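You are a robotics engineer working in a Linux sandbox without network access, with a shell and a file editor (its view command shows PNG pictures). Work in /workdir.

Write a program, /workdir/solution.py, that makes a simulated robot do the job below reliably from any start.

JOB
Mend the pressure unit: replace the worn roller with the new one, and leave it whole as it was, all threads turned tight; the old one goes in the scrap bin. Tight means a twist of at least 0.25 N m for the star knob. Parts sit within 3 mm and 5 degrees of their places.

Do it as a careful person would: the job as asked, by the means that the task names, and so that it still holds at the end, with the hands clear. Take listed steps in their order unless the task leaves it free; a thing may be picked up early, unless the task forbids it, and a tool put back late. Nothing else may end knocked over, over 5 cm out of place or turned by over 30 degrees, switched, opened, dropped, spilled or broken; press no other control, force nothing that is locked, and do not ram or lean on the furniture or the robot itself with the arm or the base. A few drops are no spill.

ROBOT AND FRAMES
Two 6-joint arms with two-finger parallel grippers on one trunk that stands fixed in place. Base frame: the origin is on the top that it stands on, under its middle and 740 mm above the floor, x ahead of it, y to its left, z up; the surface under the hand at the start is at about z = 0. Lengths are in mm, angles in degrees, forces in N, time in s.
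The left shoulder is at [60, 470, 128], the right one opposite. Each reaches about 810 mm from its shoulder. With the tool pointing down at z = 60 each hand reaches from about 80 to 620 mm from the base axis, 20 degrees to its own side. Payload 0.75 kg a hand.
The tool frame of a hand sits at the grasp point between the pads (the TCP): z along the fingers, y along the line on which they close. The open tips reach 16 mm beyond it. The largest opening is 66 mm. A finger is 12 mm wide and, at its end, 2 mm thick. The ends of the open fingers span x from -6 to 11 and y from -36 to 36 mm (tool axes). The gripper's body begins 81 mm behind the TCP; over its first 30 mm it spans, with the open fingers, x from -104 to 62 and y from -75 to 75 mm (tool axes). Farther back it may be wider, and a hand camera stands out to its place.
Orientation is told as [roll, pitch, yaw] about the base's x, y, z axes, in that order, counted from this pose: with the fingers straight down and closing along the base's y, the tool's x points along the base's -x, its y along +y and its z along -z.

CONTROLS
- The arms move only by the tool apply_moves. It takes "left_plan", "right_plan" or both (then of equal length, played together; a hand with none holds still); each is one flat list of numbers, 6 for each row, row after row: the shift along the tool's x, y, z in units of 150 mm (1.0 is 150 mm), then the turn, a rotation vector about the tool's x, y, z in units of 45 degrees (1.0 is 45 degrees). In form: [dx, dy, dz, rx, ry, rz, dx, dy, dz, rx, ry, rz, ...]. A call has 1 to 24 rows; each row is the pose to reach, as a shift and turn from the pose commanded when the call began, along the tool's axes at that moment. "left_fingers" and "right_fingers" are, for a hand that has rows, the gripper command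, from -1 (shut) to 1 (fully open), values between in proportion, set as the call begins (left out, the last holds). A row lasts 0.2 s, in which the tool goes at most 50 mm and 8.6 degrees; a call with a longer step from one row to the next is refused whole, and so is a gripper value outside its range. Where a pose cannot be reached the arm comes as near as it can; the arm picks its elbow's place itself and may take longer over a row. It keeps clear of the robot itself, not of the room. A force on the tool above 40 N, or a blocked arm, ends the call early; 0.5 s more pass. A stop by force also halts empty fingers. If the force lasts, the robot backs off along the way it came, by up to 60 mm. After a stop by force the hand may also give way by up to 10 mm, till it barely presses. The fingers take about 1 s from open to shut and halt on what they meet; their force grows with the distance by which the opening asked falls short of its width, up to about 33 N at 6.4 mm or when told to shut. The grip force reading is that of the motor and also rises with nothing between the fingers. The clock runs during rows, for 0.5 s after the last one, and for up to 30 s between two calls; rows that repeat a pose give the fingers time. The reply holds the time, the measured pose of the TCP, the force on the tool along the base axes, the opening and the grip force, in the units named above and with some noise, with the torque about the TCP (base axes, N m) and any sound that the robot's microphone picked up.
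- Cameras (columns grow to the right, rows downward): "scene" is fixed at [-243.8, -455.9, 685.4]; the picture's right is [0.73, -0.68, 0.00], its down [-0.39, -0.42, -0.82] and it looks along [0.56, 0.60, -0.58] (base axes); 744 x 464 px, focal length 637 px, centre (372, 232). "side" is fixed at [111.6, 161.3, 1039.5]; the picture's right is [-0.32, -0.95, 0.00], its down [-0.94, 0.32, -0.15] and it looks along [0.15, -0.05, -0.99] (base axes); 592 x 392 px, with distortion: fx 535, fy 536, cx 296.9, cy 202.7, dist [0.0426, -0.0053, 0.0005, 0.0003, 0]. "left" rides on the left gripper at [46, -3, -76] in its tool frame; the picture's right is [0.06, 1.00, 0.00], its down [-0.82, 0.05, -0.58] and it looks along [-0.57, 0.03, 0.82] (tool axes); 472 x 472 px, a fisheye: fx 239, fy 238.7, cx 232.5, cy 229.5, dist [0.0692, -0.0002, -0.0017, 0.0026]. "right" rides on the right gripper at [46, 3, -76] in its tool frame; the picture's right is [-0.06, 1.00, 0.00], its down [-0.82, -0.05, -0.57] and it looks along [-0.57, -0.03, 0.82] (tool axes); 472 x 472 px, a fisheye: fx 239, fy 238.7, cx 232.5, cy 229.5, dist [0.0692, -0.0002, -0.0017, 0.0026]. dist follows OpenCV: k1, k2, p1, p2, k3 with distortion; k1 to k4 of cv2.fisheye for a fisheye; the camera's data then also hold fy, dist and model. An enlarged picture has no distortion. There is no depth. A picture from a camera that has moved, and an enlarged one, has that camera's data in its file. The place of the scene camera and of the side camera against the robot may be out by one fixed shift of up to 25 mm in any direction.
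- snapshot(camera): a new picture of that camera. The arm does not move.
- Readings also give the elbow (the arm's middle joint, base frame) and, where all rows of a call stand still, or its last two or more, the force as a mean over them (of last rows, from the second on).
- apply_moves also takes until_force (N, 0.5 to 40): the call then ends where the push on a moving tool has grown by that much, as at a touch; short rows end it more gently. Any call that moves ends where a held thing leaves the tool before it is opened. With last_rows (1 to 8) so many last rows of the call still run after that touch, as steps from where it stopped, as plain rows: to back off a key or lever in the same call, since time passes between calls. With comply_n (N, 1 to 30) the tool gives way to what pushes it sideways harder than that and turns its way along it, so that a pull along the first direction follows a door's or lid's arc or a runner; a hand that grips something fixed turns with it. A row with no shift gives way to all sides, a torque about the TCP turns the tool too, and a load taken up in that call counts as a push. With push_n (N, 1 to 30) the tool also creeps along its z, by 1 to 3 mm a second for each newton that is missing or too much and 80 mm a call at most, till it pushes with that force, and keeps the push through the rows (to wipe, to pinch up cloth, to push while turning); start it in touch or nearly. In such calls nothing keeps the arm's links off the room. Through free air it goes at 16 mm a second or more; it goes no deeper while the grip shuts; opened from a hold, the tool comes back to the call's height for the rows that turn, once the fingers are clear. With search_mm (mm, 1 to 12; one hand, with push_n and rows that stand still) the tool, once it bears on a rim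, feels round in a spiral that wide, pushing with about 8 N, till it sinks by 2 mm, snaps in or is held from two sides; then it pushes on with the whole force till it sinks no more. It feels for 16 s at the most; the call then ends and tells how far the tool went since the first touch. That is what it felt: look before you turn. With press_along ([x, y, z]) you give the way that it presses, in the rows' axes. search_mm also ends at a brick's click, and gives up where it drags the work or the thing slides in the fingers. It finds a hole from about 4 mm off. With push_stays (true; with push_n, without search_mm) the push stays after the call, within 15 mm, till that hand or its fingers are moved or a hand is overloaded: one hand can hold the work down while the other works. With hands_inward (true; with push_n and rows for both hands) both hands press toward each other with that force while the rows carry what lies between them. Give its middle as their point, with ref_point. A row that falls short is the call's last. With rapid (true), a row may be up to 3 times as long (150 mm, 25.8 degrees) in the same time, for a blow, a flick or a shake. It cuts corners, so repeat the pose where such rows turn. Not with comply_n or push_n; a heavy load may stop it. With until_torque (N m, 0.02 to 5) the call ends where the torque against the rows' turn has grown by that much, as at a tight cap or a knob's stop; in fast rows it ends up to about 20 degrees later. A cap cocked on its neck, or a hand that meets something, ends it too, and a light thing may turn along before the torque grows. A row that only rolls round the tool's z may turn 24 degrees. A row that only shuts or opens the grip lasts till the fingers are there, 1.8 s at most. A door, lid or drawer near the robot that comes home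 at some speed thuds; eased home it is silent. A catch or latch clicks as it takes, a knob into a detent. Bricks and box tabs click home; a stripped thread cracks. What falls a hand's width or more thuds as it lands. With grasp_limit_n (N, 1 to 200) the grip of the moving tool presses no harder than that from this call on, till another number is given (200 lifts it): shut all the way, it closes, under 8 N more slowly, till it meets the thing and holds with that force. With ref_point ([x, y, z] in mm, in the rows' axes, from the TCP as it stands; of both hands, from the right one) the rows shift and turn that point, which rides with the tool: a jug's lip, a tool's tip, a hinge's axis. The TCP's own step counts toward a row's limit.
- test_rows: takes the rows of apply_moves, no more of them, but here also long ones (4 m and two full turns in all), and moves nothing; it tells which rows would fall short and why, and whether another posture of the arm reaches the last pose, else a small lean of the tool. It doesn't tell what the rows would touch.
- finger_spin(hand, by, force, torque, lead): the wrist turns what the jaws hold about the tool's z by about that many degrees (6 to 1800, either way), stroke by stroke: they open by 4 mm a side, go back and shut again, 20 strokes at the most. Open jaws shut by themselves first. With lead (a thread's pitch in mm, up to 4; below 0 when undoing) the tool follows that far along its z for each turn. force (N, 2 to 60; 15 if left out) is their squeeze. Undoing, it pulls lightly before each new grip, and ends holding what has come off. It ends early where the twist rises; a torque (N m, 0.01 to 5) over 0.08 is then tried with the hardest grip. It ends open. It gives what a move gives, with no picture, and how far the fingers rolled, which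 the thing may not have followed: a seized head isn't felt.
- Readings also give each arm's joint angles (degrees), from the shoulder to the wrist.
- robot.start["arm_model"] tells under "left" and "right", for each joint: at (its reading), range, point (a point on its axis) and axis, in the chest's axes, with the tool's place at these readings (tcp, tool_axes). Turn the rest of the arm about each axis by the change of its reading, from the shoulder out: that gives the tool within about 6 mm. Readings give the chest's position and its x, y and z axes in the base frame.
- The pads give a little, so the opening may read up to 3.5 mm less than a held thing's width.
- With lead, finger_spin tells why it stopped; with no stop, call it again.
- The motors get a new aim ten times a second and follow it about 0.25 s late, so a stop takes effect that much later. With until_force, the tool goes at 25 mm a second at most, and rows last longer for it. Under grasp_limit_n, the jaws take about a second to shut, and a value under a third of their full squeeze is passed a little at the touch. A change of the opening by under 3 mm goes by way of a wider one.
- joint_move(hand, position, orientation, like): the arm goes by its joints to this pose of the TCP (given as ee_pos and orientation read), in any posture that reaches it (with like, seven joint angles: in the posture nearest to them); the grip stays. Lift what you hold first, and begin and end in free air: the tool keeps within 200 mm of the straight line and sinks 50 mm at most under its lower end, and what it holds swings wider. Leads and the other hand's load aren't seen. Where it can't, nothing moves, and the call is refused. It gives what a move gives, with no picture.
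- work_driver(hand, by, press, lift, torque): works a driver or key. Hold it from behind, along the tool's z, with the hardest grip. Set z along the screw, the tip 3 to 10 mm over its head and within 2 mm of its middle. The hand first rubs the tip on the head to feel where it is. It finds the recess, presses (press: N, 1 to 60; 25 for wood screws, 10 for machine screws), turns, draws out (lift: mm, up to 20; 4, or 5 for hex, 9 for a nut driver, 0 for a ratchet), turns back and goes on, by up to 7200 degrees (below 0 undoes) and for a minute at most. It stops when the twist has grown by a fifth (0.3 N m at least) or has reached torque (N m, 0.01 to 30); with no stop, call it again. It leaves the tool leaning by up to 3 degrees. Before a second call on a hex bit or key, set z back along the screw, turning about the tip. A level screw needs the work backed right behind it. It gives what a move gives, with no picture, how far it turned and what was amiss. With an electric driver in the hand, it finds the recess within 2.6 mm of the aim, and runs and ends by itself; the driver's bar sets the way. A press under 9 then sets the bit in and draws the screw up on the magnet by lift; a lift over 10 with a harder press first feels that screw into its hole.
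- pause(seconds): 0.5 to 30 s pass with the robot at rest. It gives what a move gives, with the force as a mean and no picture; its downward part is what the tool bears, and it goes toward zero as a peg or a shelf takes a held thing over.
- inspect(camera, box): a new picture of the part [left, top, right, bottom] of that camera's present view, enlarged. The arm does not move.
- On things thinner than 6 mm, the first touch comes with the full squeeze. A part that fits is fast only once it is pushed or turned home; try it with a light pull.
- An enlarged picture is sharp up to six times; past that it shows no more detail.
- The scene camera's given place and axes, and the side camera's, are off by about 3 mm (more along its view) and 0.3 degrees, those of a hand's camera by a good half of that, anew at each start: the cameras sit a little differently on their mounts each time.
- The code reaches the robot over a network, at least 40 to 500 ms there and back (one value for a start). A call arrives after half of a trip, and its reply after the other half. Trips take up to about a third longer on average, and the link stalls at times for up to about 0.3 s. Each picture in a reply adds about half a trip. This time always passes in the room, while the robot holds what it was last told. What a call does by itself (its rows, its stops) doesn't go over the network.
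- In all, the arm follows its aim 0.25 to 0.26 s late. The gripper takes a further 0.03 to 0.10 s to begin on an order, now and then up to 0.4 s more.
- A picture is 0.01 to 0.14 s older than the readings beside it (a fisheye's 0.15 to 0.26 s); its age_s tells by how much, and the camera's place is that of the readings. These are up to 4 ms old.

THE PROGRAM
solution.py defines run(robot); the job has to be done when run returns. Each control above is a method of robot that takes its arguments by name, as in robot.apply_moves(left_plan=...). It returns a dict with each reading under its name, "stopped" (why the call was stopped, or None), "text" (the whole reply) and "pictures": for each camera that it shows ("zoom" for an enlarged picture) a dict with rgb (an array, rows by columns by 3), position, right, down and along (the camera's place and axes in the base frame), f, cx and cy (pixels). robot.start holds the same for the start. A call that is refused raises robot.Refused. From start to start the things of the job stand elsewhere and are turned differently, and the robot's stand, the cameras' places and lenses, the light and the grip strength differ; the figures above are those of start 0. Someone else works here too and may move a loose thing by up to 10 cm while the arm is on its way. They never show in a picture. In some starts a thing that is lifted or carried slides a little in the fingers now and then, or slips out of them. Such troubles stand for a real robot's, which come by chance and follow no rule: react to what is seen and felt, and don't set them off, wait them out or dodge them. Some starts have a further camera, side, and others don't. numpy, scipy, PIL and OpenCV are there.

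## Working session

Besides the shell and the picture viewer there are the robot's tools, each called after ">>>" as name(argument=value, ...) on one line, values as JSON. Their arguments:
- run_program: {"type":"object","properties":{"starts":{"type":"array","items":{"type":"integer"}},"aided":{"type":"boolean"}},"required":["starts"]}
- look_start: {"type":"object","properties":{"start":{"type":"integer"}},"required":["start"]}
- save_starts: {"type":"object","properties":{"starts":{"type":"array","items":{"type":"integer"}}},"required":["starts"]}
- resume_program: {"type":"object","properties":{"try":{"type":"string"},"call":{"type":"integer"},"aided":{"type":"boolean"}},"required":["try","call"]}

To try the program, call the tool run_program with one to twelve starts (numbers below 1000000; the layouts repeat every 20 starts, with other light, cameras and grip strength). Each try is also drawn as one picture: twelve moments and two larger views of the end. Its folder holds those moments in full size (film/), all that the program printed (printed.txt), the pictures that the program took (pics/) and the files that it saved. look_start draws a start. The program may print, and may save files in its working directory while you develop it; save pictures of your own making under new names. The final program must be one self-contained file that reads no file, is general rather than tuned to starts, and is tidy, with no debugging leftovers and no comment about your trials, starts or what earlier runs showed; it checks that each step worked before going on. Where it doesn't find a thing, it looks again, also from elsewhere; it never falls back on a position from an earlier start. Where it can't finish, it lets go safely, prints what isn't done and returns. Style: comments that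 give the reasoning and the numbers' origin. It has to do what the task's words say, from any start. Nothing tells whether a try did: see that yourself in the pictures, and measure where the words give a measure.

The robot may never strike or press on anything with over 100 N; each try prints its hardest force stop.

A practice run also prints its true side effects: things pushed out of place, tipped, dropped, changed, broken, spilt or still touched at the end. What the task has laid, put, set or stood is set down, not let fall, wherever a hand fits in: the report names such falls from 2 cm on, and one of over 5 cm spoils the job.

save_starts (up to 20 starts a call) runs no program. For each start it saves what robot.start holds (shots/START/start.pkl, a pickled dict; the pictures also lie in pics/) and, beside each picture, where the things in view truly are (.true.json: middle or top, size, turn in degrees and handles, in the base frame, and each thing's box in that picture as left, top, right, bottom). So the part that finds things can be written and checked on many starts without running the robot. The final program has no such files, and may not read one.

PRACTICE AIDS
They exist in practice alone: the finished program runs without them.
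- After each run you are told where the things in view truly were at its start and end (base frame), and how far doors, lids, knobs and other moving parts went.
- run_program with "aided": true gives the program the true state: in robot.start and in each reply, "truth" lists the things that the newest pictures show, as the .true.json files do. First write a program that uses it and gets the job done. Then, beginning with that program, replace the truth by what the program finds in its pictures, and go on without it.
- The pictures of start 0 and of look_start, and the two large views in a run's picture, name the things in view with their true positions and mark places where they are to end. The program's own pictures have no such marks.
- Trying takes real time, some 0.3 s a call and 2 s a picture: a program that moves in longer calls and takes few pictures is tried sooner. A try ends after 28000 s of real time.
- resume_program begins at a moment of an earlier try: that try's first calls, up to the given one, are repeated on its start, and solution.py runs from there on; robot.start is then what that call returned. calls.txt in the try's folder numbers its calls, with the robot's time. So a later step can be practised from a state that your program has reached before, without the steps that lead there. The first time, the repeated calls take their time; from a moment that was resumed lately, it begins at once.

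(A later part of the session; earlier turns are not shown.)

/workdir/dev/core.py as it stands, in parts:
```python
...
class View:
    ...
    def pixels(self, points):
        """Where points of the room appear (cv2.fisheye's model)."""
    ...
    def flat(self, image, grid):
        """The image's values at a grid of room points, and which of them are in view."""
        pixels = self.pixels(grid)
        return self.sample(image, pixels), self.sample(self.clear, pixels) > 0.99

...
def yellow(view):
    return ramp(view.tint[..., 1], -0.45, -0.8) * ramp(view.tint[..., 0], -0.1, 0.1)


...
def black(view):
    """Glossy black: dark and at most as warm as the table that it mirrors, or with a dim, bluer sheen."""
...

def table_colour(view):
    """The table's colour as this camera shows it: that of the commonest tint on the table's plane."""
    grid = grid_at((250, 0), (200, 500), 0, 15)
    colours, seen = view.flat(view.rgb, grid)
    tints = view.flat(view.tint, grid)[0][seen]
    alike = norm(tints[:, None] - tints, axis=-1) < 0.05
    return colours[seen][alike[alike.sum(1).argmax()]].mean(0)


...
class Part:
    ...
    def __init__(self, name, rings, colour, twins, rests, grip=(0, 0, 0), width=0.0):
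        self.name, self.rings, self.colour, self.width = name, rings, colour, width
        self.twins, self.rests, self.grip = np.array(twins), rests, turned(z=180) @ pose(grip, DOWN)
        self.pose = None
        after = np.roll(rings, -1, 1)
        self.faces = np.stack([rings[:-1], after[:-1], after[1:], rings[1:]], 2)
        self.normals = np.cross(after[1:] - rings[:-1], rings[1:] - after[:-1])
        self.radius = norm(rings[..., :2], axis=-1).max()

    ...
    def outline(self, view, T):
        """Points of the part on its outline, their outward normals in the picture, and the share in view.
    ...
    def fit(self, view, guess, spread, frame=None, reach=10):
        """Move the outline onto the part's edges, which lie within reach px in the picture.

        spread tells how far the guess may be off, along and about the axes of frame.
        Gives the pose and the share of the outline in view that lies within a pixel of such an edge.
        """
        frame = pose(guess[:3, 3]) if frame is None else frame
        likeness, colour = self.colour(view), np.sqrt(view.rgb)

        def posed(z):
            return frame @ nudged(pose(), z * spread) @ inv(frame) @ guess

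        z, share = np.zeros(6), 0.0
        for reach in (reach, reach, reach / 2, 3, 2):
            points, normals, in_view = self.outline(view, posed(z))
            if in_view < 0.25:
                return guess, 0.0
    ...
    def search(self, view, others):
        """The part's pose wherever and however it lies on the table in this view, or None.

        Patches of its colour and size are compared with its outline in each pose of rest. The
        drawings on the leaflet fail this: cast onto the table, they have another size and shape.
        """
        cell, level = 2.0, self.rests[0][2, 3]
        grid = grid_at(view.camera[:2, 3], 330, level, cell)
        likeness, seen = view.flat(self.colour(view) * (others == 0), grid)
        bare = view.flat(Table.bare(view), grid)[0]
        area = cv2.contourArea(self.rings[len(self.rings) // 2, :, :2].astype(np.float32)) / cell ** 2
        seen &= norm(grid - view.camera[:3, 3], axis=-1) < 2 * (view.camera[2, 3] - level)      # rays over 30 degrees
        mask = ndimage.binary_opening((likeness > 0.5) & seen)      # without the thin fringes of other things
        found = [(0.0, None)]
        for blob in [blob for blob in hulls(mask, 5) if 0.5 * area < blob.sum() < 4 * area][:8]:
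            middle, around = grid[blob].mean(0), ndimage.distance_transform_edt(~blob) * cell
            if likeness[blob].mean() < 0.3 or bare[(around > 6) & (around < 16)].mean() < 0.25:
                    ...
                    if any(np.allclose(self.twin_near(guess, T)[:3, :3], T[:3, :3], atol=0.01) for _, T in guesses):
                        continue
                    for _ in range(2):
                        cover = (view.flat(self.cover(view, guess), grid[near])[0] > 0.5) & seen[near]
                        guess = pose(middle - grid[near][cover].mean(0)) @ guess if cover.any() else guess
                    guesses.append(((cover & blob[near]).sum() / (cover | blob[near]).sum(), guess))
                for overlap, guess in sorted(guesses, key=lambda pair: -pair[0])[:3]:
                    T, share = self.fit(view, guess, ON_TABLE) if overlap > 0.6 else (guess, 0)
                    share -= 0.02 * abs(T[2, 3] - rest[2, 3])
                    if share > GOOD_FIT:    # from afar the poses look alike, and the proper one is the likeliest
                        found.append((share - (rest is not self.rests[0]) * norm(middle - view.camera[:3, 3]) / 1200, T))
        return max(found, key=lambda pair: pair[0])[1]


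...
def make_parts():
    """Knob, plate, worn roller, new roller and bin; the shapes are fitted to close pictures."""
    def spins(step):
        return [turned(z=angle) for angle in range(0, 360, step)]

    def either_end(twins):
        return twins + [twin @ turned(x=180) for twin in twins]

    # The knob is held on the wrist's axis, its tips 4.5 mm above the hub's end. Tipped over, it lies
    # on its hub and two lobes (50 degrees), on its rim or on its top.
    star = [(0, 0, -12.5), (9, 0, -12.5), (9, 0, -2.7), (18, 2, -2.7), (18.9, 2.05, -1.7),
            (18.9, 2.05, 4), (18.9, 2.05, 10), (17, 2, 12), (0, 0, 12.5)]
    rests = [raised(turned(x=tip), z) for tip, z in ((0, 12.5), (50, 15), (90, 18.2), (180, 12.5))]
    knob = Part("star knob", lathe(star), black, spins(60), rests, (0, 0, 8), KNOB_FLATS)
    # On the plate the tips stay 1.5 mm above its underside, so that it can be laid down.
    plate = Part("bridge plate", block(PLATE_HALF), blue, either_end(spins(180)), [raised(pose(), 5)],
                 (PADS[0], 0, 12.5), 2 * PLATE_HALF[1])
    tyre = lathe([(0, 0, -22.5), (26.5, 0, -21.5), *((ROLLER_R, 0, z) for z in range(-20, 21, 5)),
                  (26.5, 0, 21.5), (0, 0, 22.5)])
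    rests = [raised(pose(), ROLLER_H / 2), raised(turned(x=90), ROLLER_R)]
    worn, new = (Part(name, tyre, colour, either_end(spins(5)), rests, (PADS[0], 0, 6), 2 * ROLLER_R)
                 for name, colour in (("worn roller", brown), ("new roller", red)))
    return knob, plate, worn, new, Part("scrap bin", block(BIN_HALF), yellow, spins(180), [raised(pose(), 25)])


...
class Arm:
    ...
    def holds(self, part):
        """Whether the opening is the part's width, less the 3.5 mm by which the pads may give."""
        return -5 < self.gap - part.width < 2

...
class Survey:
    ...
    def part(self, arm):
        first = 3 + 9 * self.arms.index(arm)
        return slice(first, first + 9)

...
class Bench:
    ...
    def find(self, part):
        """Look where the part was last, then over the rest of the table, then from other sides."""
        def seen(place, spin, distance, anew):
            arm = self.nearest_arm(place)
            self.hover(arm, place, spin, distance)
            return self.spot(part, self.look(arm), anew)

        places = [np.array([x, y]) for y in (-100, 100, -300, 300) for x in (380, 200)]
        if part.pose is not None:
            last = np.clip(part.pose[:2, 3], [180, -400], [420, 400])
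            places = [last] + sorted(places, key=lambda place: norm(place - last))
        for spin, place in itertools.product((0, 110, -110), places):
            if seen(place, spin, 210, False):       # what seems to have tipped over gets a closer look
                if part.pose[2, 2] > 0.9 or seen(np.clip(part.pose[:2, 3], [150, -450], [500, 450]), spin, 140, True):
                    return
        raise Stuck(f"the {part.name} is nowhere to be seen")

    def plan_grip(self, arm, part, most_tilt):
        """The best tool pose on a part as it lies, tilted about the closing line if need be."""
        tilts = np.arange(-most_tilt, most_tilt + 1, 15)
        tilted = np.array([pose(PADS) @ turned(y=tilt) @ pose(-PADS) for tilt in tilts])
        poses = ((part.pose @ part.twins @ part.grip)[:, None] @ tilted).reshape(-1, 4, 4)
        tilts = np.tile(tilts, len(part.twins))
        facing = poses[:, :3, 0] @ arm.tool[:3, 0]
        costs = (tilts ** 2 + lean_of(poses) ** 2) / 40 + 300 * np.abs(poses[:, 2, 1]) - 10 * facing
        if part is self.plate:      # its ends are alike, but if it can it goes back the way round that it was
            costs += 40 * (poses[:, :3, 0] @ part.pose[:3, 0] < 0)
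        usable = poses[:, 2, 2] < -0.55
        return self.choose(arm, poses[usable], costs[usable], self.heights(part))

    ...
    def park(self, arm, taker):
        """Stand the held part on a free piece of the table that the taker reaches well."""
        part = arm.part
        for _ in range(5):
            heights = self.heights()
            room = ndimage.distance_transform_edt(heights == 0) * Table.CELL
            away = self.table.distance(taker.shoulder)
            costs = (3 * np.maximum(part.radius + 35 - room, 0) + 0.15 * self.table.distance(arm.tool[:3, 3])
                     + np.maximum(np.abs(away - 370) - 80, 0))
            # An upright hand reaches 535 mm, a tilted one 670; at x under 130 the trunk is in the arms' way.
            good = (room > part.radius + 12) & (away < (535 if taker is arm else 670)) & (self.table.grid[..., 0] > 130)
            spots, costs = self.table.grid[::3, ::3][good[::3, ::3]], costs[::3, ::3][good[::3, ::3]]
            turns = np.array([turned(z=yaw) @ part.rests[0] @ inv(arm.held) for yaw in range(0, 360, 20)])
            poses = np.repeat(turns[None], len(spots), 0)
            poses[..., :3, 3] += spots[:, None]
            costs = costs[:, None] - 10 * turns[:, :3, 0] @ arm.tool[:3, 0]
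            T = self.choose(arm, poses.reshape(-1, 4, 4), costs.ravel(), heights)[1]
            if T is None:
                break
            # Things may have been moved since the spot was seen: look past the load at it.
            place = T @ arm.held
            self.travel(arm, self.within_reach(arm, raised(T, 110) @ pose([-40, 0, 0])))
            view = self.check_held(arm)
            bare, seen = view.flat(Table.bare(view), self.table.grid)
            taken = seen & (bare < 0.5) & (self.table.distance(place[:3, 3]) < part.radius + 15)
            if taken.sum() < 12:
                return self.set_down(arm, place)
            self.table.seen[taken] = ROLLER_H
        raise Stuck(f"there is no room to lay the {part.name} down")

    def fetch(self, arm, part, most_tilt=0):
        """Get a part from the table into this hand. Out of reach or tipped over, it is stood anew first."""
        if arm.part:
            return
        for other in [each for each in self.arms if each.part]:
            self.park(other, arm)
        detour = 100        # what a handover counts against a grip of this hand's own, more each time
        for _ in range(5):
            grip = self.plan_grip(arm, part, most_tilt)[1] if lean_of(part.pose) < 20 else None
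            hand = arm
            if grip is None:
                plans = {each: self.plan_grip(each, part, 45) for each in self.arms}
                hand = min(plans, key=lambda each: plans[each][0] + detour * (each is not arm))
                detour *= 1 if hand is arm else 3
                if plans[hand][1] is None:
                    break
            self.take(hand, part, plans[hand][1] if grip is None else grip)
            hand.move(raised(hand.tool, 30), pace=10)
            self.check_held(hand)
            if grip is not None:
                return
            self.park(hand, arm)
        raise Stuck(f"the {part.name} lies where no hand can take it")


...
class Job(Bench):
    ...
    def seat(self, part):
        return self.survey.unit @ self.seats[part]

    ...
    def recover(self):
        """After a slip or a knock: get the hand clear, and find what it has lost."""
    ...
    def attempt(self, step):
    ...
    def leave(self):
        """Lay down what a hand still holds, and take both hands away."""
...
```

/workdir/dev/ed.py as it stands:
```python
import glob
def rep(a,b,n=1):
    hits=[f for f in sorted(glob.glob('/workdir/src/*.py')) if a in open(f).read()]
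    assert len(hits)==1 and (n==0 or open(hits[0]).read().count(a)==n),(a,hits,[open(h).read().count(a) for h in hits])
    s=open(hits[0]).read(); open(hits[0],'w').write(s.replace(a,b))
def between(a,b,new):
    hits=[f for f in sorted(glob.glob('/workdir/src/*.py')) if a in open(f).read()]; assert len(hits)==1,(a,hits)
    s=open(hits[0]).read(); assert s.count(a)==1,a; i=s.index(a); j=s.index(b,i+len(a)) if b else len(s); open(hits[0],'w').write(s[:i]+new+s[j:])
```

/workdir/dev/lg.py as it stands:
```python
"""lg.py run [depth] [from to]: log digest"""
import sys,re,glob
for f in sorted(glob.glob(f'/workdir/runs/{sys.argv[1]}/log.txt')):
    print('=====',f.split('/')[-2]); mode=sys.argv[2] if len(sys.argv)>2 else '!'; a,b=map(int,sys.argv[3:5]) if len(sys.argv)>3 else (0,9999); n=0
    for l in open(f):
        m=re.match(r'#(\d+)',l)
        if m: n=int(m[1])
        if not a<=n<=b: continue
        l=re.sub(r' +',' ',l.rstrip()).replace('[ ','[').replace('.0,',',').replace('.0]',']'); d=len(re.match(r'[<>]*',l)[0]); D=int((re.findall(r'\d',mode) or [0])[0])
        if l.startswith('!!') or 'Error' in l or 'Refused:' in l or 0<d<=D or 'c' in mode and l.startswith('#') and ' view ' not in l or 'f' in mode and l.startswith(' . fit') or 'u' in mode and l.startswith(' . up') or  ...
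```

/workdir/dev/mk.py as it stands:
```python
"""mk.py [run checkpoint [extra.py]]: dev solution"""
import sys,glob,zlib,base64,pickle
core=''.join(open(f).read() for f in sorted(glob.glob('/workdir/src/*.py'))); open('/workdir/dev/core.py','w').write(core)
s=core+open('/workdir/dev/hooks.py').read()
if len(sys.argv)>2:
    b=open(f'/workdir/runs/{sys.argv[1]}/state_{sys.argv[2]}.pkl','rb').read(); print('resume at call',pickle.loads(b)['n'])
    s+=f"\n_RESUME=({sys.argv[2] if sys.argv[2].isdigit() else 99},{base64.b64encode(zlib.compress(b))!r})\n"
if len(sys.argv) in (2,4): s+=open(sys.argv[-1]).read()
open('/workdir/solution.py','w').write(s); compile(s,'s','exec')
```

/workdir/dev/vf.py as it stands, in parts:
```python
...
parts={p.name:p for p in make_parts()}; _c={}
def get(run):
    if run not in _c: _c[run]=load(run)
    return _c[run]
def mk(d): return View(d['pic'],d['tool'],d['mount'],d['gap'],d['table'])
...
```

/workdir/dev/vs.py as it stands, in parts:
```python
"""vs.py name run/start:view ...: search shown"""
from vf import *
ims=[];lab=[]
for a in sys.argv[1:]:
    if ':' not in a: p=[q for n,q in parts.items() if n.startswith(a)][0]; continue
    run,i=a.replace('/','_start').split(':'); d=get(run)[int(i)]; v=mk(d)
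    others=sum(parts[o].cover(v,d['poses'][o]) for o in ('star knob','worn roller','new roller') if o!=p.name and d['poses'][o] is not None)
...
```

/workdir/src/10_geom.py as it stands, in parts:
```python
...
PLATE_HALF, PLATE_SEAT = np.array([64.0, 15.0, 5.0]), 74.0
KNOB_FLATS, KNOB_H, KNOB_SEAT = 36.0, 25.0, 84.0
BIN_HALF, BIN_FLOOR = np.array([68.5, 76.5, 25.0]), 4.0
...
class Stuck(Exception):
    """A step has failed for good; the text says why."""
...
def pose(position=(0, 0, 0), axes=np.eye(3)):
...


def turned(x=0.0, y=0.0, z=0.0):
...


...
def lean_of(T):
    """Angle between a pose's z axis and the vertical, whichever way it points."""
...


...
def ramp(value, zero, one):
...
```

>>> run_program(starts=[40,41,42,43,44,45,46,47], aided=true)

```text
start 40: the program ran to its end; ended at 240 s after 135 calls; force stops 0; side effects: none; picture: runs/021_start40/film.png
truly, at the start (base frame, mm): steel roller middle [330.0, 195.0, 51.0], turned -90.0 degrees; new roller middle [259.0, -19.0, 23.0], turned -175.0 degrees; bridge plate middle [330.0, 150.0, 79.0], turned -90.0 degrees; star knob middle [330.0, 150.0, 96.0], turned -90.0 degrees; worn roller middle [330.0, 105.0, 51.0], turned -90.0 degrees; scrap bin top [337.0, -182.0, 4.0], turned -108.0 degrees; pressure unit base middle [330.0, 150.0, 46.0], turned -90.0 degrees; label roll middle [180.0, 70.0, 20.0], turned -90.0 degrees; leaflet middle [543.0, 216.0, 133.0], turned -99.0 degrees; scrap bin middle [337.0, -182.0, 25.0], turned -108.0 degrees
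truly, at the end (base frame, mm): steel roller middle [330.0, 195.0, 51.0], turned -90.0 degrees; new roller middle [259.0, -19.0, 23.0], turned -175.0 degrees; bridge plate middle [330.0, 150.0, 79.0], turned -90.0 degrees; star knob middle [210.0, 174.0, 13.0], turned 162.0 degrees; worn roller middle [330.0, 105.0, 51.0], turned -90.0 degrees; scrap bin top [337.0, -182.0, 4.0], turned -108.0 degrees; scrap bin middle [337.0, -182.0, 25.0], turned -108.0 degrees; pressure unit base middle [330.0, 150.0, 46.0], turned -90.0 degrees; leaflet middle [543.0, 216.0, 133.0], turned -99.0 degrees; label roll middle [180.0, 70.0, 20.0], turned -90.0 degrees
drop star knob 12 ([330.0, 150.0, 103.0], -119.0, 0)
Trying again: injected.
Stopped, as test over. Not done: taking the bridge plate off, scrapping the worn roller, fitting the new roller, fitting the bridge plate, fitting and tightening the star knob.
calls 135 t 239.4 cpu 7

start 41: the program ran to its end; ended at 278 s after 135 calls; force stops 0; side effects: none; picture: runs/021_start41/film.png
truly, at the start (base frame, mm): steel roller middle [280.0, 145.0, 51.0], turned -90.0 degrees; new roller middle [147.0, -86.0, 23.0], turned 19.0 degrees; bridge plate middle [280.0, 100.0, 79.0], turned -90.0 degrees; star knob middle [280.0, 100.0, 96.0], turned -90.0 degrees; worn roller middle [280.0, 55.0, 51.0], turned -90.0 degrees; scrap bin top [311.0, -146.0, 4.0], turned -71.0 degrees; scrap bin middle [311.0, -146.0, 25.0], turned -71.0 degrees; leaflet middle [494.0, 206.0, 133.0], turned -74.0 degrees; pressure unit base middle [280.0, 100.0, 46.0], turned -90.0 degrees; label roll middle [130.0, 20.0, 20.0], turned -90.0 degrees
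truly, at the end (base frame, mm): steel roller middle [280.0, 145.0, 51.0], turned -90.0 degrees; new roller middle [147.0, -86.0, 23.0], turned 19.0 degrees; bridge plate middle [280.0, 100.0, 79.0], turned -90.0 degrees; star knob middle [161.0, 142.0, 13.0], turned -180.0 degrees; worn roller middle [280.0, 55.0, 51.0], turned -90.0 degrees; scrap bin top [311.0, -146.0, 4.0], turned -71.0 degrees; scrap bin middle [311.0, -146.0, 25.0], turned -71.0 degrees; leaflet middle [494.0, 206.0, 133.0], turned -74.0 degrees; pressure unit base middle [280.0, 100.0, 46.0], turned -90.0 degrees; label roll middle [130.0, 20.0, 20.0], turned -90.0 degrees; glue slug middle [630.0, -380.0, 25.0], turned -90.0 degrees
drop star knob 20 ([280.0, 100.0, 103.0], -134.0, 0)
Trying again: injected.
Stopped, as test over. Not done: taking the bridge plate off, scrapping the worn roller, fitting the new roller, fitting the bridge plate, fitting and tightening the star knob.
calls 135 t 277.8 cpu 8

start 42: the program ran to its end; ended at 237 s after 127 calls; force stops 0; side effects: none; picture: runs/021_start42/film.png
truly, at the start (base frame, mm): steel roller middle [330.0, 95.0, 51.0], turned -90.0 degrees; new roller middle [281.0, -114.0, 23.0], turned -132.0 degrees; bridge plate middle [330.0, 50.0, 79.0], turned -90.0 degrees; star knob middle [330.0, 50.0, 96.0], turned -90.0 degrees; worn roller middle [330.0, 5.0, 51.0], turned -90.0 degrees; scrap bin top [328.0, -267.0, 4.0], turned -91.0 degrees; pressure unit base middle [330.0, 50.0, 46.0], turned -90.0 degrees; label roll middle [180.0, -30.0, 20.0], turned -90.0 degrees; scrap bin middle [328.0, -267.0, 25.0], turned -91.0 degrees; leaflet middle [514.0, 165.0, 133.0], turned -90.0 degrees
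truly, at the end (base frame, mm): steel roller middle [330.0, 95.0, 51.0], turned -90.0 degrees; new roller middle [281.0, -114.0, 23.0], turned -132.0 degrees; bridge plate middle [330.0, 50.0, 79.0], turned -90.0 degrees; star knob middle [405.0, 64.0, 18.0], turned 37.0 degrees; worn roller middle [330.0, 5.0, 51.0], turned -90.0 degrees; scrap bin top [328.0, -267.0, 4.0], turned -91.0 degrees; scrap bin middle [328.0, -267.0, 25.0], turned -91.0 degrees; leaflet middle [515.0, 165.0, 133.0], turned -90.0 degrees; pressure unit base middle [330.0, 50.0, 46.0], turned -90.0 degrees; label roll middle [180.0, -30.0, 20.0], turned -90.0 degrees
drop star knob 6 ([405.0, 64.0, 18.0], 37.0, 90)
Trying again: injected.
Stopped, as test over. Not done: taking the bridge plate off, scrapping the worn roller, fitting the new roller, fitting the bridge plate, fitting and tightening the star knob.
calls 127 t 236.5 cpu 14

start 43: the program ran to its end; ended at 233 s after 123 calls; force stops 0; side effects: none; picture: runs/021_start43/film.png
truly, at the start (base frame, mm): steel roller middle [330.0, 195.0, 51.0], turned -90.0 degrees; new roller middle [292.0, -31.0, 23.0], turned 95.0 degrees; bridge plate middle [330.0, 150.0, 79.0], turned -90.0 degrees; star knob middle [330.0, 150.0, 96.0], turned -90.0 degrees; worn roller middle [330.0, 105.0, 51.0], turned -90.0 degrees; scrap bin top [394.0, -154.0, 4.0], turned -91.0 degrees; pressure unit base middle [330.0, 150.0, 46.0], turned -90.0 degrees; scrap bin middle [394.0, -154.0, 25.0], turned -91.0 degrees; label roll middle [180.0, 70.0, 20.0], turned -90.0 degrees; leaflet middle [618.0, 13.0, 133.0], turned -93.0 degrees
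truly, at the end (base frame, mm): steel roller middle [330.0, 195.0, 51.0], turned -90.0 degrees; new roller middle [292.0, -31.0, 23.0], turned 95.0 degrees; bridge plate middle [330.0, 150.0, 79.0], turned -90.0 degrees; star knob middle [222.0, 192.0, 13.0], turned -159.0 degrees; worn roller middle [330.0, 105.0, 51.0], turned -90.0 degrees; scrap bin top [394.0, -154.0, 4.0], turned -91.0 degrees; pressure unit base middle [330.0, 150.0, 46.0], turned -90.0 degrees; scrap bin middle [394.0, -154.0, 25.0], turned -91.0 degrees; label roll middle [180.0, 70.0, 20.0], turned -90.0 degrees
drop star knob 30 ([330.0, 150.0, 103.0], -120.0, 0)
Trying again: injected.
Stopped, as test over. Not done: taking the bridge plate off, scrapping the worn roller, fitting the new roller, fitting the bridge plate, fitting and tightening the star knob.
calls 123 t 232.8 cpu 7

start 44: the program ran to its end; ended at 269 s after 151 calls; force stops 0; side effects: none; picture: runs/021_start44/film.png
truly, at the start (base frame, mm): steel roller middle [330.0, 195.0, 51.0], turned -90.0 degrees; new roller middle [436.0, -53.0, 23.0], turned 129.0 degrees; bridge plate middle [330.0, 150.0, 79.0], turned -90.0 degrees; star knob middle [330.0, 150.0, 96.0], turned -90.0 degrees; worn roller middle [330.0, 105.0, 51.0], turned -90.0 degrees; scrap bin top [222.0, -140.0, 4.0], turned -76.0 degrees; pressure unit base middle [330.0, 150.0, 46.0], turned -90.0 degrees; scrap bin middle [222.0, -140.0, 25.0], turned -76.0 degrees; label roll middle [180.0, 70.0, 20.0], turned -90.0 degrees; leaflet middle [603.0, 83.0, 133.0], turned -90.0 degrees
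truly, at the end (base frame, mm): steel roller middle [330.0, 195.0, 51.0], turned -90.0 degrees; new roller middle [436.0, -53.0, 23.0], turned 129.0 degrees; bridge plate middle [375.0, 358.0, 5.0], turned -99.0 degrees; star knob middle [224.0, 188.0, 13.0], turned -100.0 degrees; worn roller middle [330.0, 105.0, 51.0], turned -90.0 degrees; scrap bin top [222.0, -140.0, 4.0], turned -76.0 degrees; scrap bin middle [222.0, -140.0, 25.0], turned -76.0 degrees; pressure unit base middle [330.0, 150.0, 46.0], turned -90.0 degrees; label roll middle [180.0, 70.0, 20.0], turned -90.0 degrees
drop bridge plate 10 ([330.0, 150.0, 79.0], -90.0, 0)
Trying again: injected.
Stopped, as test over. Not done: scrapping the worn roller, fitting the new roller, fitting the bridge plate, fitting and tightening the star knob.
calls 151 t 269.1 cpu 8

start 45: the program ran to its end; ended at 256 s after 152 calls; force stops 0; side effects: none; picture: runs/021_start45/film.png
truly, at the start (base frame, mm): steel roller middle [330.0, 195.0, 51.0], turned -90.0 degrees; new roller middle [239.0, -22.0, 23.0], turned -80.0 degrees; bridge plate middle [330.0, 150.0, 79.0], turned -90.0 degrees; star knob middle [330.0, 150.0, 96.0], turned -90.0 degrees; worn roller middle [330.0, 105.0, 51.0], turned -90.0 degrees; scrap bin top [326.0, -205.0, 4.0], turned -58.0 degrees; pressure unit base middle [330.0, 150.0, 46.0], turned -90.0 degrees; leaflet middle [512.0, 192.0, 133.0], turned -93.0 degrees; label roll middle [180.0, 70.0, 20.0], turned -90.0 degrees; scrap bin middle [326.0, -205.0, 25.0], turned -58.0 degrees
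truly, at the end (base frame, mm): steel roller middle [330.0, 195.0, 51.0], turned -90.0 degrees; new roller middle [239.0, -22.0, 23.0], turned -80.0 degrees; bridge plate middle [330.0, 358.0, 5.0], turned -99.0 degrees; star knob middle [226.0, 209.0, 13.0], turned -99.0 degrees; worn roller middle [330.0, 105.0, 51.0], turned -90.0 degrees; scrap bin top [326.0, -205.0, 4.0], turned -58.0 degrees; scrap bin middle [326.0, -205.0, 25.0], turned -58.0 degrees; pressure unit base middle [330.0, 150.0, 46.0], turned -90.0 degrees; leaflet middle [512.0, 192.0, 133.0], turned -93.0 degrees; label roll middle [180.0, 70.0, 20.0], turned -90.0 degrees
drop bridge plate 25 ([330.0, 150.0, 79.0], -90.0, 0)
Trying again: injected.
Stopped, as test over. Not done: scrapping the worn roller, fitting the new roller, fitting the bridge plate, fitting and tightening the star knob.
calls 152 t 255.9 cpu 7

start 46: the program ran to its end; ended at 385 s after 235 calls; force stops 0; side effects: none; picture: runs/021_start46/film.png
truly, at the start (base frame, mm): steel roller middle [280.0, 145.0, 51.0], turned -90.0 degrees; new roller middle [333.0, -56.0, 23.0], turned 66.0 degrees; bridge plate middle [280.0, 100.0, 79.0], turned -90.0 degrees; star knob middle [280.0, 100.0, 96.0], turned -90.0 degrees; worn roller middle [280.0, 55.0, 51.0], turned -90.0 degrees; scrap bin top [164.0, -189.0, 4.0], turned -96.0 degrees; pressure unit base middle [280.0, 100.0, 46.0], turned -90.0 degrees; label roll middle [130.0, 20.0, 20.0], turned -90.0 degrees; scrap bin middle [164.0, -189.0, 25.0], turned -96.0 degrees; leaflet middle [584.0, 180.0, 133.0], turned -96.0 degrees
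truly, at the end (base frame, mm): steel roller middle [280.0, 145.0, 51.0], turned -90.0 degrees; new roller middle [333.0, -56.0, 23.0], turned 66.0 degrees; bridge plate middle [315.0, 313.0, 5.0], turned -99.0 degrees; star knob middle [165.0, 143.0, 13.0], turned -119.0 degrees; worn roller middle [169.0, -190.0, 27.0], turned -96.0 degrees; scrap bin top [164.0, -189.0, 4.0], turned -96.0 degrees; scrap bin middle [164.0, -189.0, 25.0], turned -96.0 degrees; pressure unit base middle [280.0, 100.0, 46.0], turned -90.0 degrees; leaflet middle [584.0, 180.0, 133.0], turned -96.0 degrees; label roll middle [130.0, 20.0, 20.0], turned -90.0 degrees; glue slug middle [630.0, -380.0, 25.0], turned -90.0 degrees
drop worn roller 10 ([280.0, 55.0, 51.0], -89.0, 0)
Trying again: injected.
Stopped, as test over. Not done: fitting the new roller, fitting the bridge plate, fitting and tightening the star knob.
calls 235 t 384.8 cpu 11

start 47: the program ran to its end; ended at 385 s after 222 calls; force stops 0; side effects: none; picture: runs/021_start47/film.png
truly, at the start (base frame, mm): steel roller middle [330.0, 195.0, 51.0], turned -90.0 degrees; new roller middle [326.0, -28.0, 23.0], turned 75.0 degrees; bridge plate middle [330.0, 150.0, 79.0], turned -90.0 degrees; star knob middle [330.0, 150.0, 96.0], turned -90.0 degrees; worn roller middle [330.0, 105.0, 51.0], turned -90.0 degrees; scrap bin top [391.0, -169.0, 4.0], turned -92.0 degrees; scrap bin middle [391.0, -169.0, 25.0], turned -92.0 degrees; pressure unit base middle [330.0, 150.0, 46.0], turned -90.0 degrees; label roll middle [180.0, 70.0, 20.0], turned -90.0 degrees; leaflet middle [623.0, 107.0, 133.0], turned -98.0 degrees
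truly, at the end (base frame, mm): steel roller middle [330.0, 195.0, 51.0], turned -90.0 degrees; new roller middle [326.0, -28.0, 23.0], turned 75.0 degrees; bridge plate middle [344.0, 358.0, 5.0], turned -80.0 degrees; star knob middle [224.0, 176.0, 13.0], turned -100.0 degrees; worn roller middle [393.0, -171.0, 27.0], turned -98.0 degrees; scrap bin top [391.0, -169.0, 4.0], turned -92.0 degrees; pressure unit base middle [330.0, 150.0, 46.0], turned -90.0 degrees; scrap bin middle [391.0, -169.0, 25.0], turned -92.0 degrees; label roll middle [180.0, 70.0, 20.0], turned -90.0 degrees
drop worn roller 25 ([330.0, 105.0, 51.0], -89.0, 0)
Trying again: injected.
Stopped, as test over. Not done: fitting the new roller, fitting the bridge plate, fitting and tightening the star knob.
calls 222 t 384.9 cpu 9
```

```bash
cd /workdir && python3 dev/lg.py 021_start42 4ct 108 130 | cut -c1-170 | tail -24; grep 'fit v' runs/021_start42/log.txt | tail -40 | sort -k7 -r | head -4 | cut -c1-170; cat > dev/x2.py <<'EOF'

def _run(robot):
    job=Job(robot)
    try: job.attempt(job.fit_knob)
    finally: job.leave()
EOF
python3 dev/mk.py 021_start42 end dev/x2.py
```

```text
===== 021_start42
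#109 200.0 l {plan: 13} -> [260.1 351.3 229.2] [0.1 0.0 -0.2] F[6.9 -4.3 2.1] Tz -0.02 gap 65.9
#110 203.2 r {plan: 13} -> [379.9 -99.4 211.9] [-0.0 -5.0 49.2] F[-9.3 -12.5 -6.5] Tz 0.0 gap 66.0
#112 206.0 r {plan: 9} -> [206.7 -82.7 209.8] [0.0 -0.0 69.2] F[5.5 13.0 3.3] Tz 0.01 gap 66.0
#114 209.8 r {plan: 13} -> [261.0 -352.0 228.9] [-0.1 0.1 -0.3] F[8.2 3.2 2.1] Tz 0.03 gap 66.0
#115 212.2 l {plan: 9} -> [398.6 291.8 210.5] [0.0 -0.0 -28] F[-9.7 4.1 -4.3] Tz -0.02 gap 65.9
#117 215.2 l {plan: 10} -> [213.0 284.4 209.5] [0.1 0.2 -50.5] F[5.6 -6.0 2] Tz -0.01 gap 65.9
#119 218.4 l {plan: 11} -> [260.2 352.3 230.2] [-0.1 -0.2 -0.3] F[-5.8 2.0 -5] Tz 0.0 gap 65.9
 TRUTH glue slug [700, -540, 25] -90.0 0
#120 220.9 r {plan: 9} -> [398.5 -290.1 210] [0.0 0.2 27.9] F[-10.9 -4.5 -5] Tz -0.02 gap 66.0
 TRUTH glue slug [680, -430, 25] -90.0 0
 TRUTH glue slug [700, -540, 25] -90.0 0
#122 223.8 r {plan: 10} -> [212.9 -283.3 209.1] [0.0 0.2 50.7] F[6.6 7.0 2.9] Tz 0.01 gap 66.0
#124 226.9 r {plan: 11} -> [259.1 -352.4 230.4] [0.1 -0.1 0.3] F[0.2 1.7 -5.9] Tz 0.03 gap 66.0
#125 230.1 l {plan: 13} -> [334.6 80.9 208.9] [-4.9 1.9 52.9] F[-7.4 9.6 -5.4] Tz 0.01 gap 65.9
>> take_off_knob #126 t230.1
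>>> take_off star knob left #126 t230.1
> leave #126 t230.1
>> withdraw left #126 t230.1
#127 236.5 l {plan: 13} -> [259.1 353.1 230.4] [0.1 0.0 0.1] F[6.5 -4.2 3.9] Tz 0.03 gap 65.9
  . fit v 27 star knob 0.63 [3.5 5.8 0.3 0.1 0.0 1.3] [107.4 386.4  12.8] z[ 0.0 -0.1 57.3] yaw 31.3 in hand [-112.9  380.8  160.3] true ([405.0, 64.0, 18.0], 37.0, 90)
  . fit v 27 star knob 0.61 [5.0 5.5 0.2 0.3 0.0 0.9] [108.2 385.9  12.7] z[ 0.0 -0.3 57.3] yaw 0.9 in hand [-113.1  379.8  160.5] true ([405.0, 64.0, 18.0], 37.0, 90)
  . fit v 27 star knob 0.60 [ 5.3  1.3 -0.1  0.1  0.0 10.9] [110.8 378.9  18.1] z[-37.5  43.3   0.1] yaw -139.1 in hand [-108.8  373.1  155.8] true ([405.0, 64.0, 18.0], 
  . fit v 27 star knob 0.59 [ 3.9  0.2 -0.0  0.1  0.1  3.0] [110.4 378.5  18.2] z[-42.6  38.3   0.1] yaw -132.0 in hand [-108.2  373.2  155.7] true ([405.0, 64.0, 18.0], 
resume at call 127
```

>>> resume_program(try="021_start42", call=127, aided=true)

```text
start 42: the program ran to its end; ended at 440 s after 118 calls; force stops 0; side effects: none; picture: runs/022_start42/film.png
truly, at the start (base frame, mm): steel roller middle [330.0, 95.0, 51.0], turned -90.0 degrees; new roller middle [281.0, -114.0, 23.0], turned -132.0 degrees; bridge plate middle [330.0, 50.0, 79.0], turned -90.0 degrees; star knob middle [330.0, 50.0, 96.0], turned -90.0 degrees; worn roller middle [330.0, 5.0, 51.0], turned -90.0 degrees; scrap bin top [328.0, -267.0, 4.0], turned -91.0 degrees; pressure unit base middle [330.0, 50.0, 46.0], turned -90.0 degrees; label roll middle [180.0, -30.0, 20.0], turned -90.0 degrees; scrap bin middle [328.0, -267.0, 25.0], turned -91.0 degrees; leaflet middle [514.0, 165.0, 133.0], turned -90.0 degrees
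truly, at the end (base frame, mm): steel roller middle [330.0, 95.0, 51.0], turned -90.0 degrees; new roller middle [281.0, -114.0, 23.0], turned -132.0 degrees; bridge plate middle [330.0, 50.0, 79.0], turned -90.0 degrees; star knob middle [405.0, 64.0, 18.0], turned 37.0 degrees; worn roller middle [330.0, 5.0, 51.0], turned -90.0 degrees; scrap bin top [328.0, -267.0, 4.0], turned -91.0 degrees; scrap bin middle [328.0, -267.0, 25.0], turned -91.0 degrees; leaflet middle [515.0, 165.0, 133.0], turned -90.0 degrees; pressure unit base middle [330.0, 50.0, 46.0], turned -90.0 degrees; label roll middle [180.0, -30.0, 20.0], turned -90.0 degrees
Trying again: the star knob is gone.
Trying again: the star knob is gone.
**k)
  File "solution.py", line 1393, in find_again
    self.find(part)
    ~~~~~~~~~^^^^^^
  File "solution.py", line 1494, in g
    r=f(s,*a,**k)
  File "solution.py", line 944, in find
    raise Stuck(f"the {part.name} is nowhere to be seen")
<run_path>.Stuck: the star knob is nowhere to be seen

calls 245 t 440.4 cpu 18
```

```bash
cd /workdir && python3 dev/vs.py star 021/42:18 021/42:19 021/42:20 021/42:21 021/42:27 022/42:0 022/42:1 022/42:2 | cut -c1-260; grep -n 'TRUTH leaf' -A1 runs/021_start42/log.txt | cut -c1-150
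```

```text
021/42:18 star knob ([405.0, 64.0, 18.0], 37.0, 90) (401,68,12|0)0.30 (401,68,12|0)0.34 (402,69,12|0)0.41 (403,67,15|50)0.33 (402,67,15|50)0.40 (402,68,15|50)0.43 (400,64,18|90)0.51 (402,69,18|90)0.51 (400,64,18|90)0.52 (404,65,12|180)0.29 (405,66,13|180)0.34 
021/42:19 star knob ([405.0, 64.0, 18.0], 37.0, 90) (443,280,18|90)0.31
021/42:20 star knob ([405.0, 64.0, 18.0], 37.0, 90)
021/42:21 star knob ([405.0, 64.0, 18.0], 37.0, 90)
021/42:27 star knob ([405.0, 64.0, 18.0], 37.0, 90) (409,59,13|0)0.31 (413,58,12|0)0.29 (408,60,12|0)0.31 (401,70,15|50)0.34 (401,69,15|50)0.34 (411,61,15|50)0.26 (403,68,17|89)0.58 (409,58,18|90)0.32 (406,58,19|90)0.31 (412,61,12|180)0.25 (412,60,13|180)0.29 
022/42:0 star knob ([405.0, 64.0, 18.0], 37.0, 90)
022/42:1 star knob ([405.0, 64.0, 18.0], 37.0, 90)
022/42:2 star knob ([405.0, 64.0, 18.0], 37.0, 90)
216:      TRUTH leaflet [515.0, 165.0, 133.0] -90.0 0
217-#94 171.9 l {plan: 2, fingers: 1.0} -> [334.0  48.3 144.4] [ -0.6   1.5 113.5] F[ 4.8 -7.9 -0.3] Tz -0.01 gap 66.1
```

View /workdir/view/a.png

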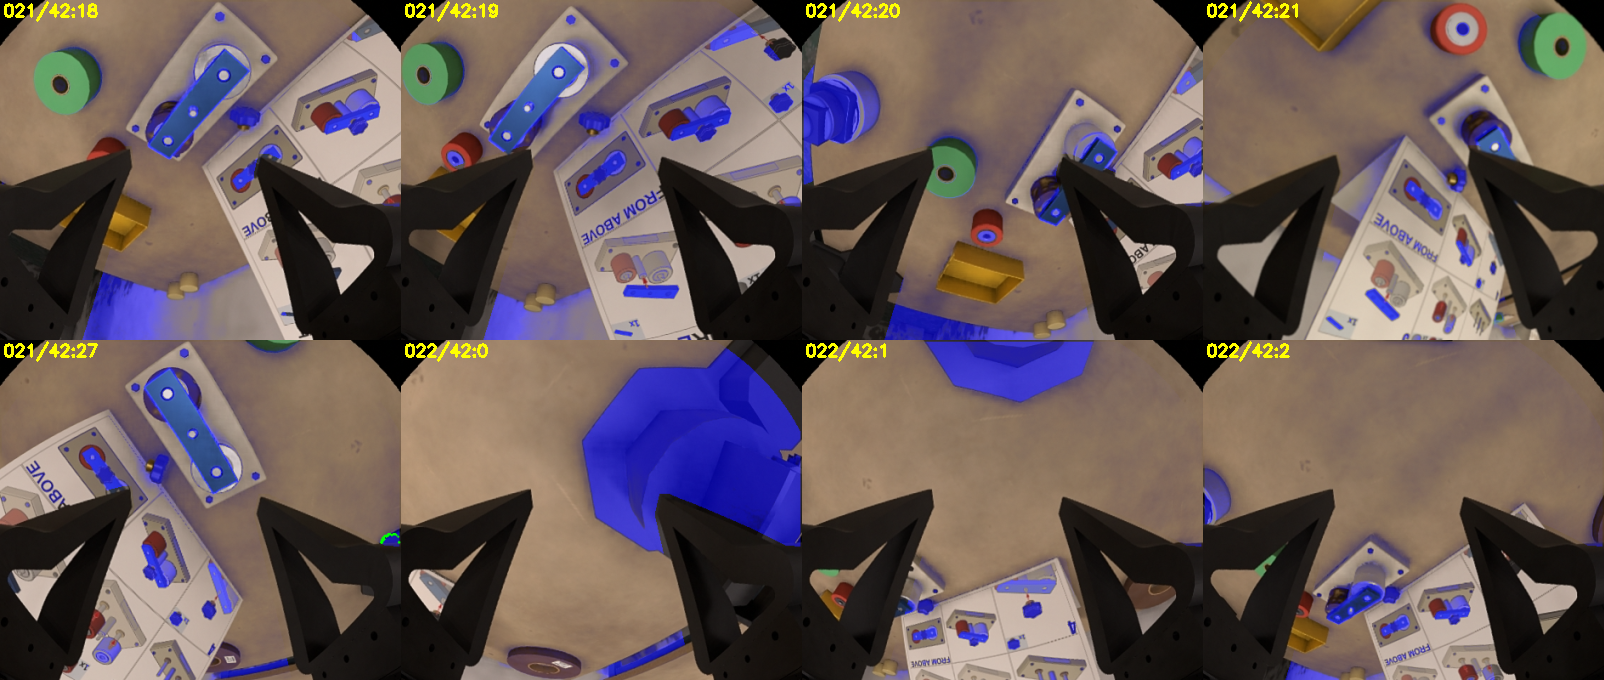

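```bash
cd /workdir/dev && cat > /tmp/t.py <<'EOF'
from vf import *
p=parts['star knob']; ims=[]
for run,i in (('021_start42',18),('021_start42',19),('021_start42',27),('016_start25',3),('016_start25',5)):
    d=get(run)[i]; v=mk(d); c=v.pixels(np.array(d['truth']['star knob'][0],float)).round().astype(int); s=np.s_[c[1]-36:c[1]+36,c[0]-36:c[0]+36]
    brass=ramp(v.off_table[...,1],-0.12,-0.3)
    ims.append(cv2.resize(np.vstack([v.rgb[s],255*np.dstack([brass,yellow(v),black(v)])[s]]).astype(np.uint8),None,fx=4,fy=4,interpolation=cv2.INTER_CUBIC))
cv2.imwrite('/workdir/view/a.png',np.hstack(ims)[...,::-1])
EOF
python3 - < /tmp/t.py
```

```text
(no output)
```

View /workdir/view/a.png

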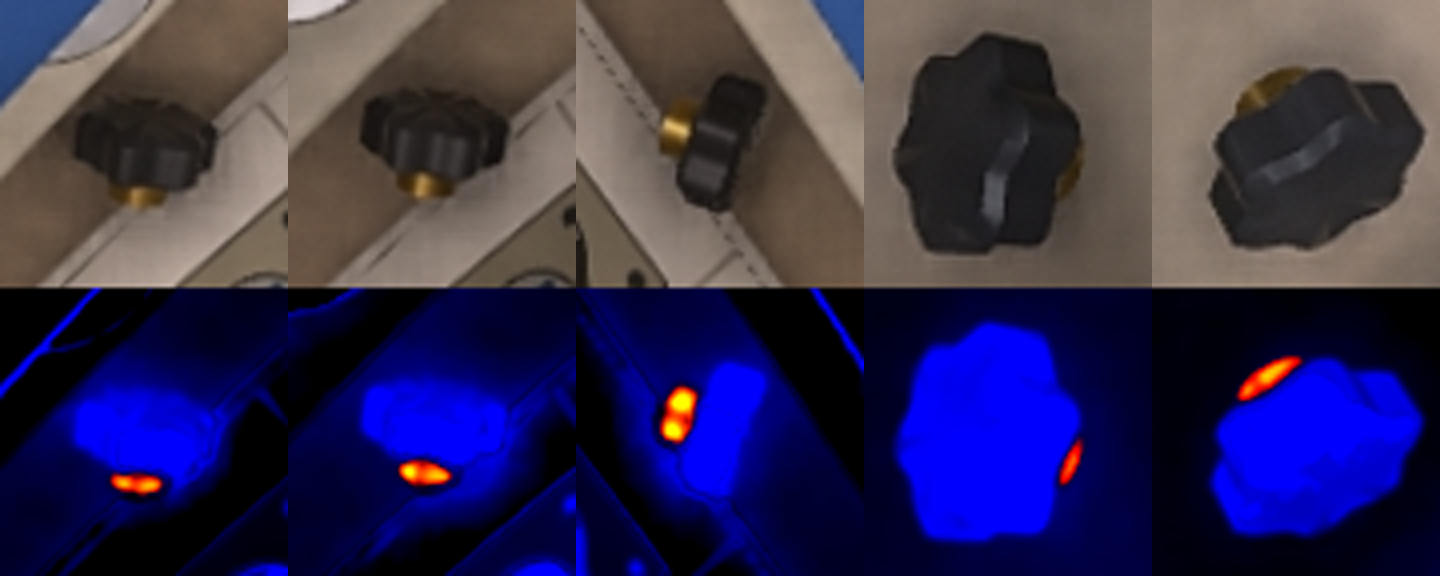

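```bash
cd /workdir/dev && cat > /tmp/p1.py <<'EOF'
from ed import *
rep('''def table_colour(view):''','''def black_and_brass(view):
    """The knob with its brass hub, which shows once it has tipped over."""
    head = black(view)
    hub = ramp(view.off_table[..., 1], -0.08, -0.25) * ndimage.maximum_filter(head > 0.7, 25)
    return ndimage.grey_closing(np.maximum(head, hub), 5)


def table_colour(view):''')
rep('''        self.pose = None
        after''','''        self.tipped_colour, self.pose = colour, None
        after''')
rep('''        likeness, colour = self.colour(view), np.sqrt(view.rgb)
''','''        likeness, colour = (self.tipped_colour if lean_of(guess) > 30 else self.colour)(view), np.sqrt(view.rgb)
''')
rep("view.flat(self.colour(view) * (others == 0), grid)","view.flat(self.tipped_colour(view) * (others == 0), grid)")
rep('''                    share -= 0.02 * abs(T[2, 3] - rest[2, 3])
''','''                    # A wrong height counts against it, and so does a short outline, which fits much.
                    share -= 0.02 * abs(T[2, 3] - rest[2, 3]) + 0.4 * max(0.8 - self.outline(view, T)[2], 0)
''')
rep('''(0, 0, 8), KNOB_FLATS)
''','''(0, 0, 8), KNOB_WIDTHS)
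    knob.tipped_colour = black_and_brass
''')
rep("KNOB_FLATS, KNOB_H, KNOB_SEAT = 36.0, 25.0, 84.0","KNOB_H, KNOB_SEAT = 25.0, 84.0\nKNOB_WIDTHS = 36.0, 42.0            # over its flats and over its lobes")
rep("return -5 < self.gap - part.width < 2","return np.min(part.width) - 5 < self.gap < np.max(part.width) + 2")
between('''            if seen(place, spin, 210, False):''','''        raise Stuck(f"the {part.name} is nowhere''','''            if seen(place, spin, 210, False):       # what seems far off or tipped over gets a second look
                at, tipped = part.pose[:2, 3], part.pose[2, 2] < 0.9
                if not tipped and norm(at - place) < 150:
                    return
                if seen(np.clip(at, [180, -420], [480, 420]), spin, 150 if tipped else 210, True):
                    return
''')
rep('''        poses = ((part.pose @ part.twins @ part.grip)[:, None] @ tilted).reshape(-1, 4, 4)
''','''        spin = turned(z=30 * (part is self.knob and part.pose[2, 2] < 0.9))     # tipped, it has two lobes level
        poses = ((part.pose @ part.twins @ spin @ part.grip)[:, None] @ tilted).reshape(-1, 4, 4)
''')
rep("self.plan_grip(each, part, 45)","self.plan_grip(each, part, 135)")
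rep('''        part = arm.part
        for _ in range(5):
            heights''','''        part = arm.part
        for rest in part.rests:     # gripped very askew, it can only be turned part of the way at a time
            lay = min(rest @ part.twins @ inv(arm.held), key=lambda T: T[2, 2])
            if lay[2, 2] < -0.55:
                break
        turns = np.array([turned(z=yaw) @ lay for yaw in range(0, 360, 20)])
        for _ in range(5):
            heights''')
rep('''            turns = np.array([turned(z=yaw) @ part.rests[0] @ inv(arm.held) for yaw in range(0, 360, 20)])
''','')
EOF
python3 - < /tmp/p1.py; cd ..; cat > dev/x2.py <<'EOF'

def _run(robot):
    job=Job(robot); job.knob.pose=job.seat(job.knob); job.lost=[job.knob]
    try: job.recover(); job.attempt(job.fit_knob)
    finally: job.leave()
EOF
python3 dev/mk.py 021_start42 end dev/x2.py;  python3 dev/vs.py star 021/42:18 021/42:19 021/42:27 016/25:3 016/25:5| sed 's/([^)]*)0\.[0-4][0-9] *//g' | cut -c1-260
```

```text
resume at call 127
021/42:18 star knob ([405.0, 64.0, 18.0], 37.0, 90) (406,64,15|50)0.54 (407,61,18|90)0.88 (408,61,17|90)0.90 
021/42:19 star knob ([405.0, 64.0, 18.0], 37.0, 90) 
021/42:27 star knob ([405.0, 64.0, 18.0], 37.0, 90) (402,67,18|90)0.55 (107,386,13|0)0.56 (107,386,13|0)0.63 (108,386,13|0)0.61 (112,383,15|50)0.53 (88,382,15|50)0.63 (111,379,18|90)0.61 (111,379,18|90)0.60 (112,379,18|90)0.52 
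016/25:3 star knob ([225.0, 169.0, 15.0], -115.0, 51) (227,170,13|51)0.92 (227,170,13|51)0.93 
016/25:5 star knob ([225.0, 169.0, 15.0], -115.0, 51) (227,169,14|51)0.96 (227,169,14|51)0.96 (227,169,14|51)0.96 
```

>>> resume_program(try="021_start42", call=127, aided=true)

```text
start 42: the program ran to its end; ended at 579 s after 160 calls; force stops 0; side effects: none; picture: runs/023_start42/film.png
truly, at the start (base frame, mm): steel roller middle [330.0, 95.0, 51.0], turned -90.0 degrees; new roller middle [281.0, -114.0, 23.0], turned -132.0 degrees; bridge plate middle [330.0, 50.0, 79.0], turned -90.0 degrees; star knob middle [330.0, 50.0, 96.0], turned -90.0 degrees; worn roller middle [330.0, 5.0, 51.0], turned -90.0 degrees; scrap bin top [328.0, -267.0, 4.0], turned -91.0 degrees; pressure unit base middle [330.0, 50.0, 46.0], turned -90.0 degrees; label roll middle [180.0, -30.0, 20.0], turned -90.0 degrees; scrap bin middle [328.0, -267.0, 25.0], turned -91.0 degrees; leaflet middle [514.0, 165.0, 133.0], turned -90.0 degrees
truly, at the end (base frame, mm): steel roller middle [330.0, 95.0, 51.0], turned -90.0 degrees; new roller middle [281.0, -114.0, 23.0], turned -132.0 degrees; bridge plate middle [330.0, 50.0, 79.0], turned -90.0 degrees; star knob middle [405.0, 64.0, 18.0], turned 37.0 degrees; worn roller middle [330.0, 5.0, 51.0], turned -90.0 degrees; scrap bin top [328.0, -267.0, 4.0], turned -91.0 degrees; scrap bin middle [328.0, -267.0, 25.0], turned -91.0 degrees; leaflet middle [515.0, 165.0, 133.0], turned -90.0 degrees; pressure unit base middle [330.0, 50.0, 46.0], turned -90.0 degrees; label roll middle [180.0, -30.0, 20.0], turned -90.0 degrees
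Trying again: the star knob is gone.
**k)
  File "solution.py", line 1411, in find_again
    self.find(part)
    ~~~~~~~~~^^^^^^
  File "solution.py", line 1512, in g
    r=f(s,*a,**k)
  File "solution.py", line 957, in find
    raise Stuck(f"the {part.name} is nowhere to be seen")
<run_path>.Stuck: the star knob is nowhere to be seen

calls 287 t 579.3 cpu 40
```

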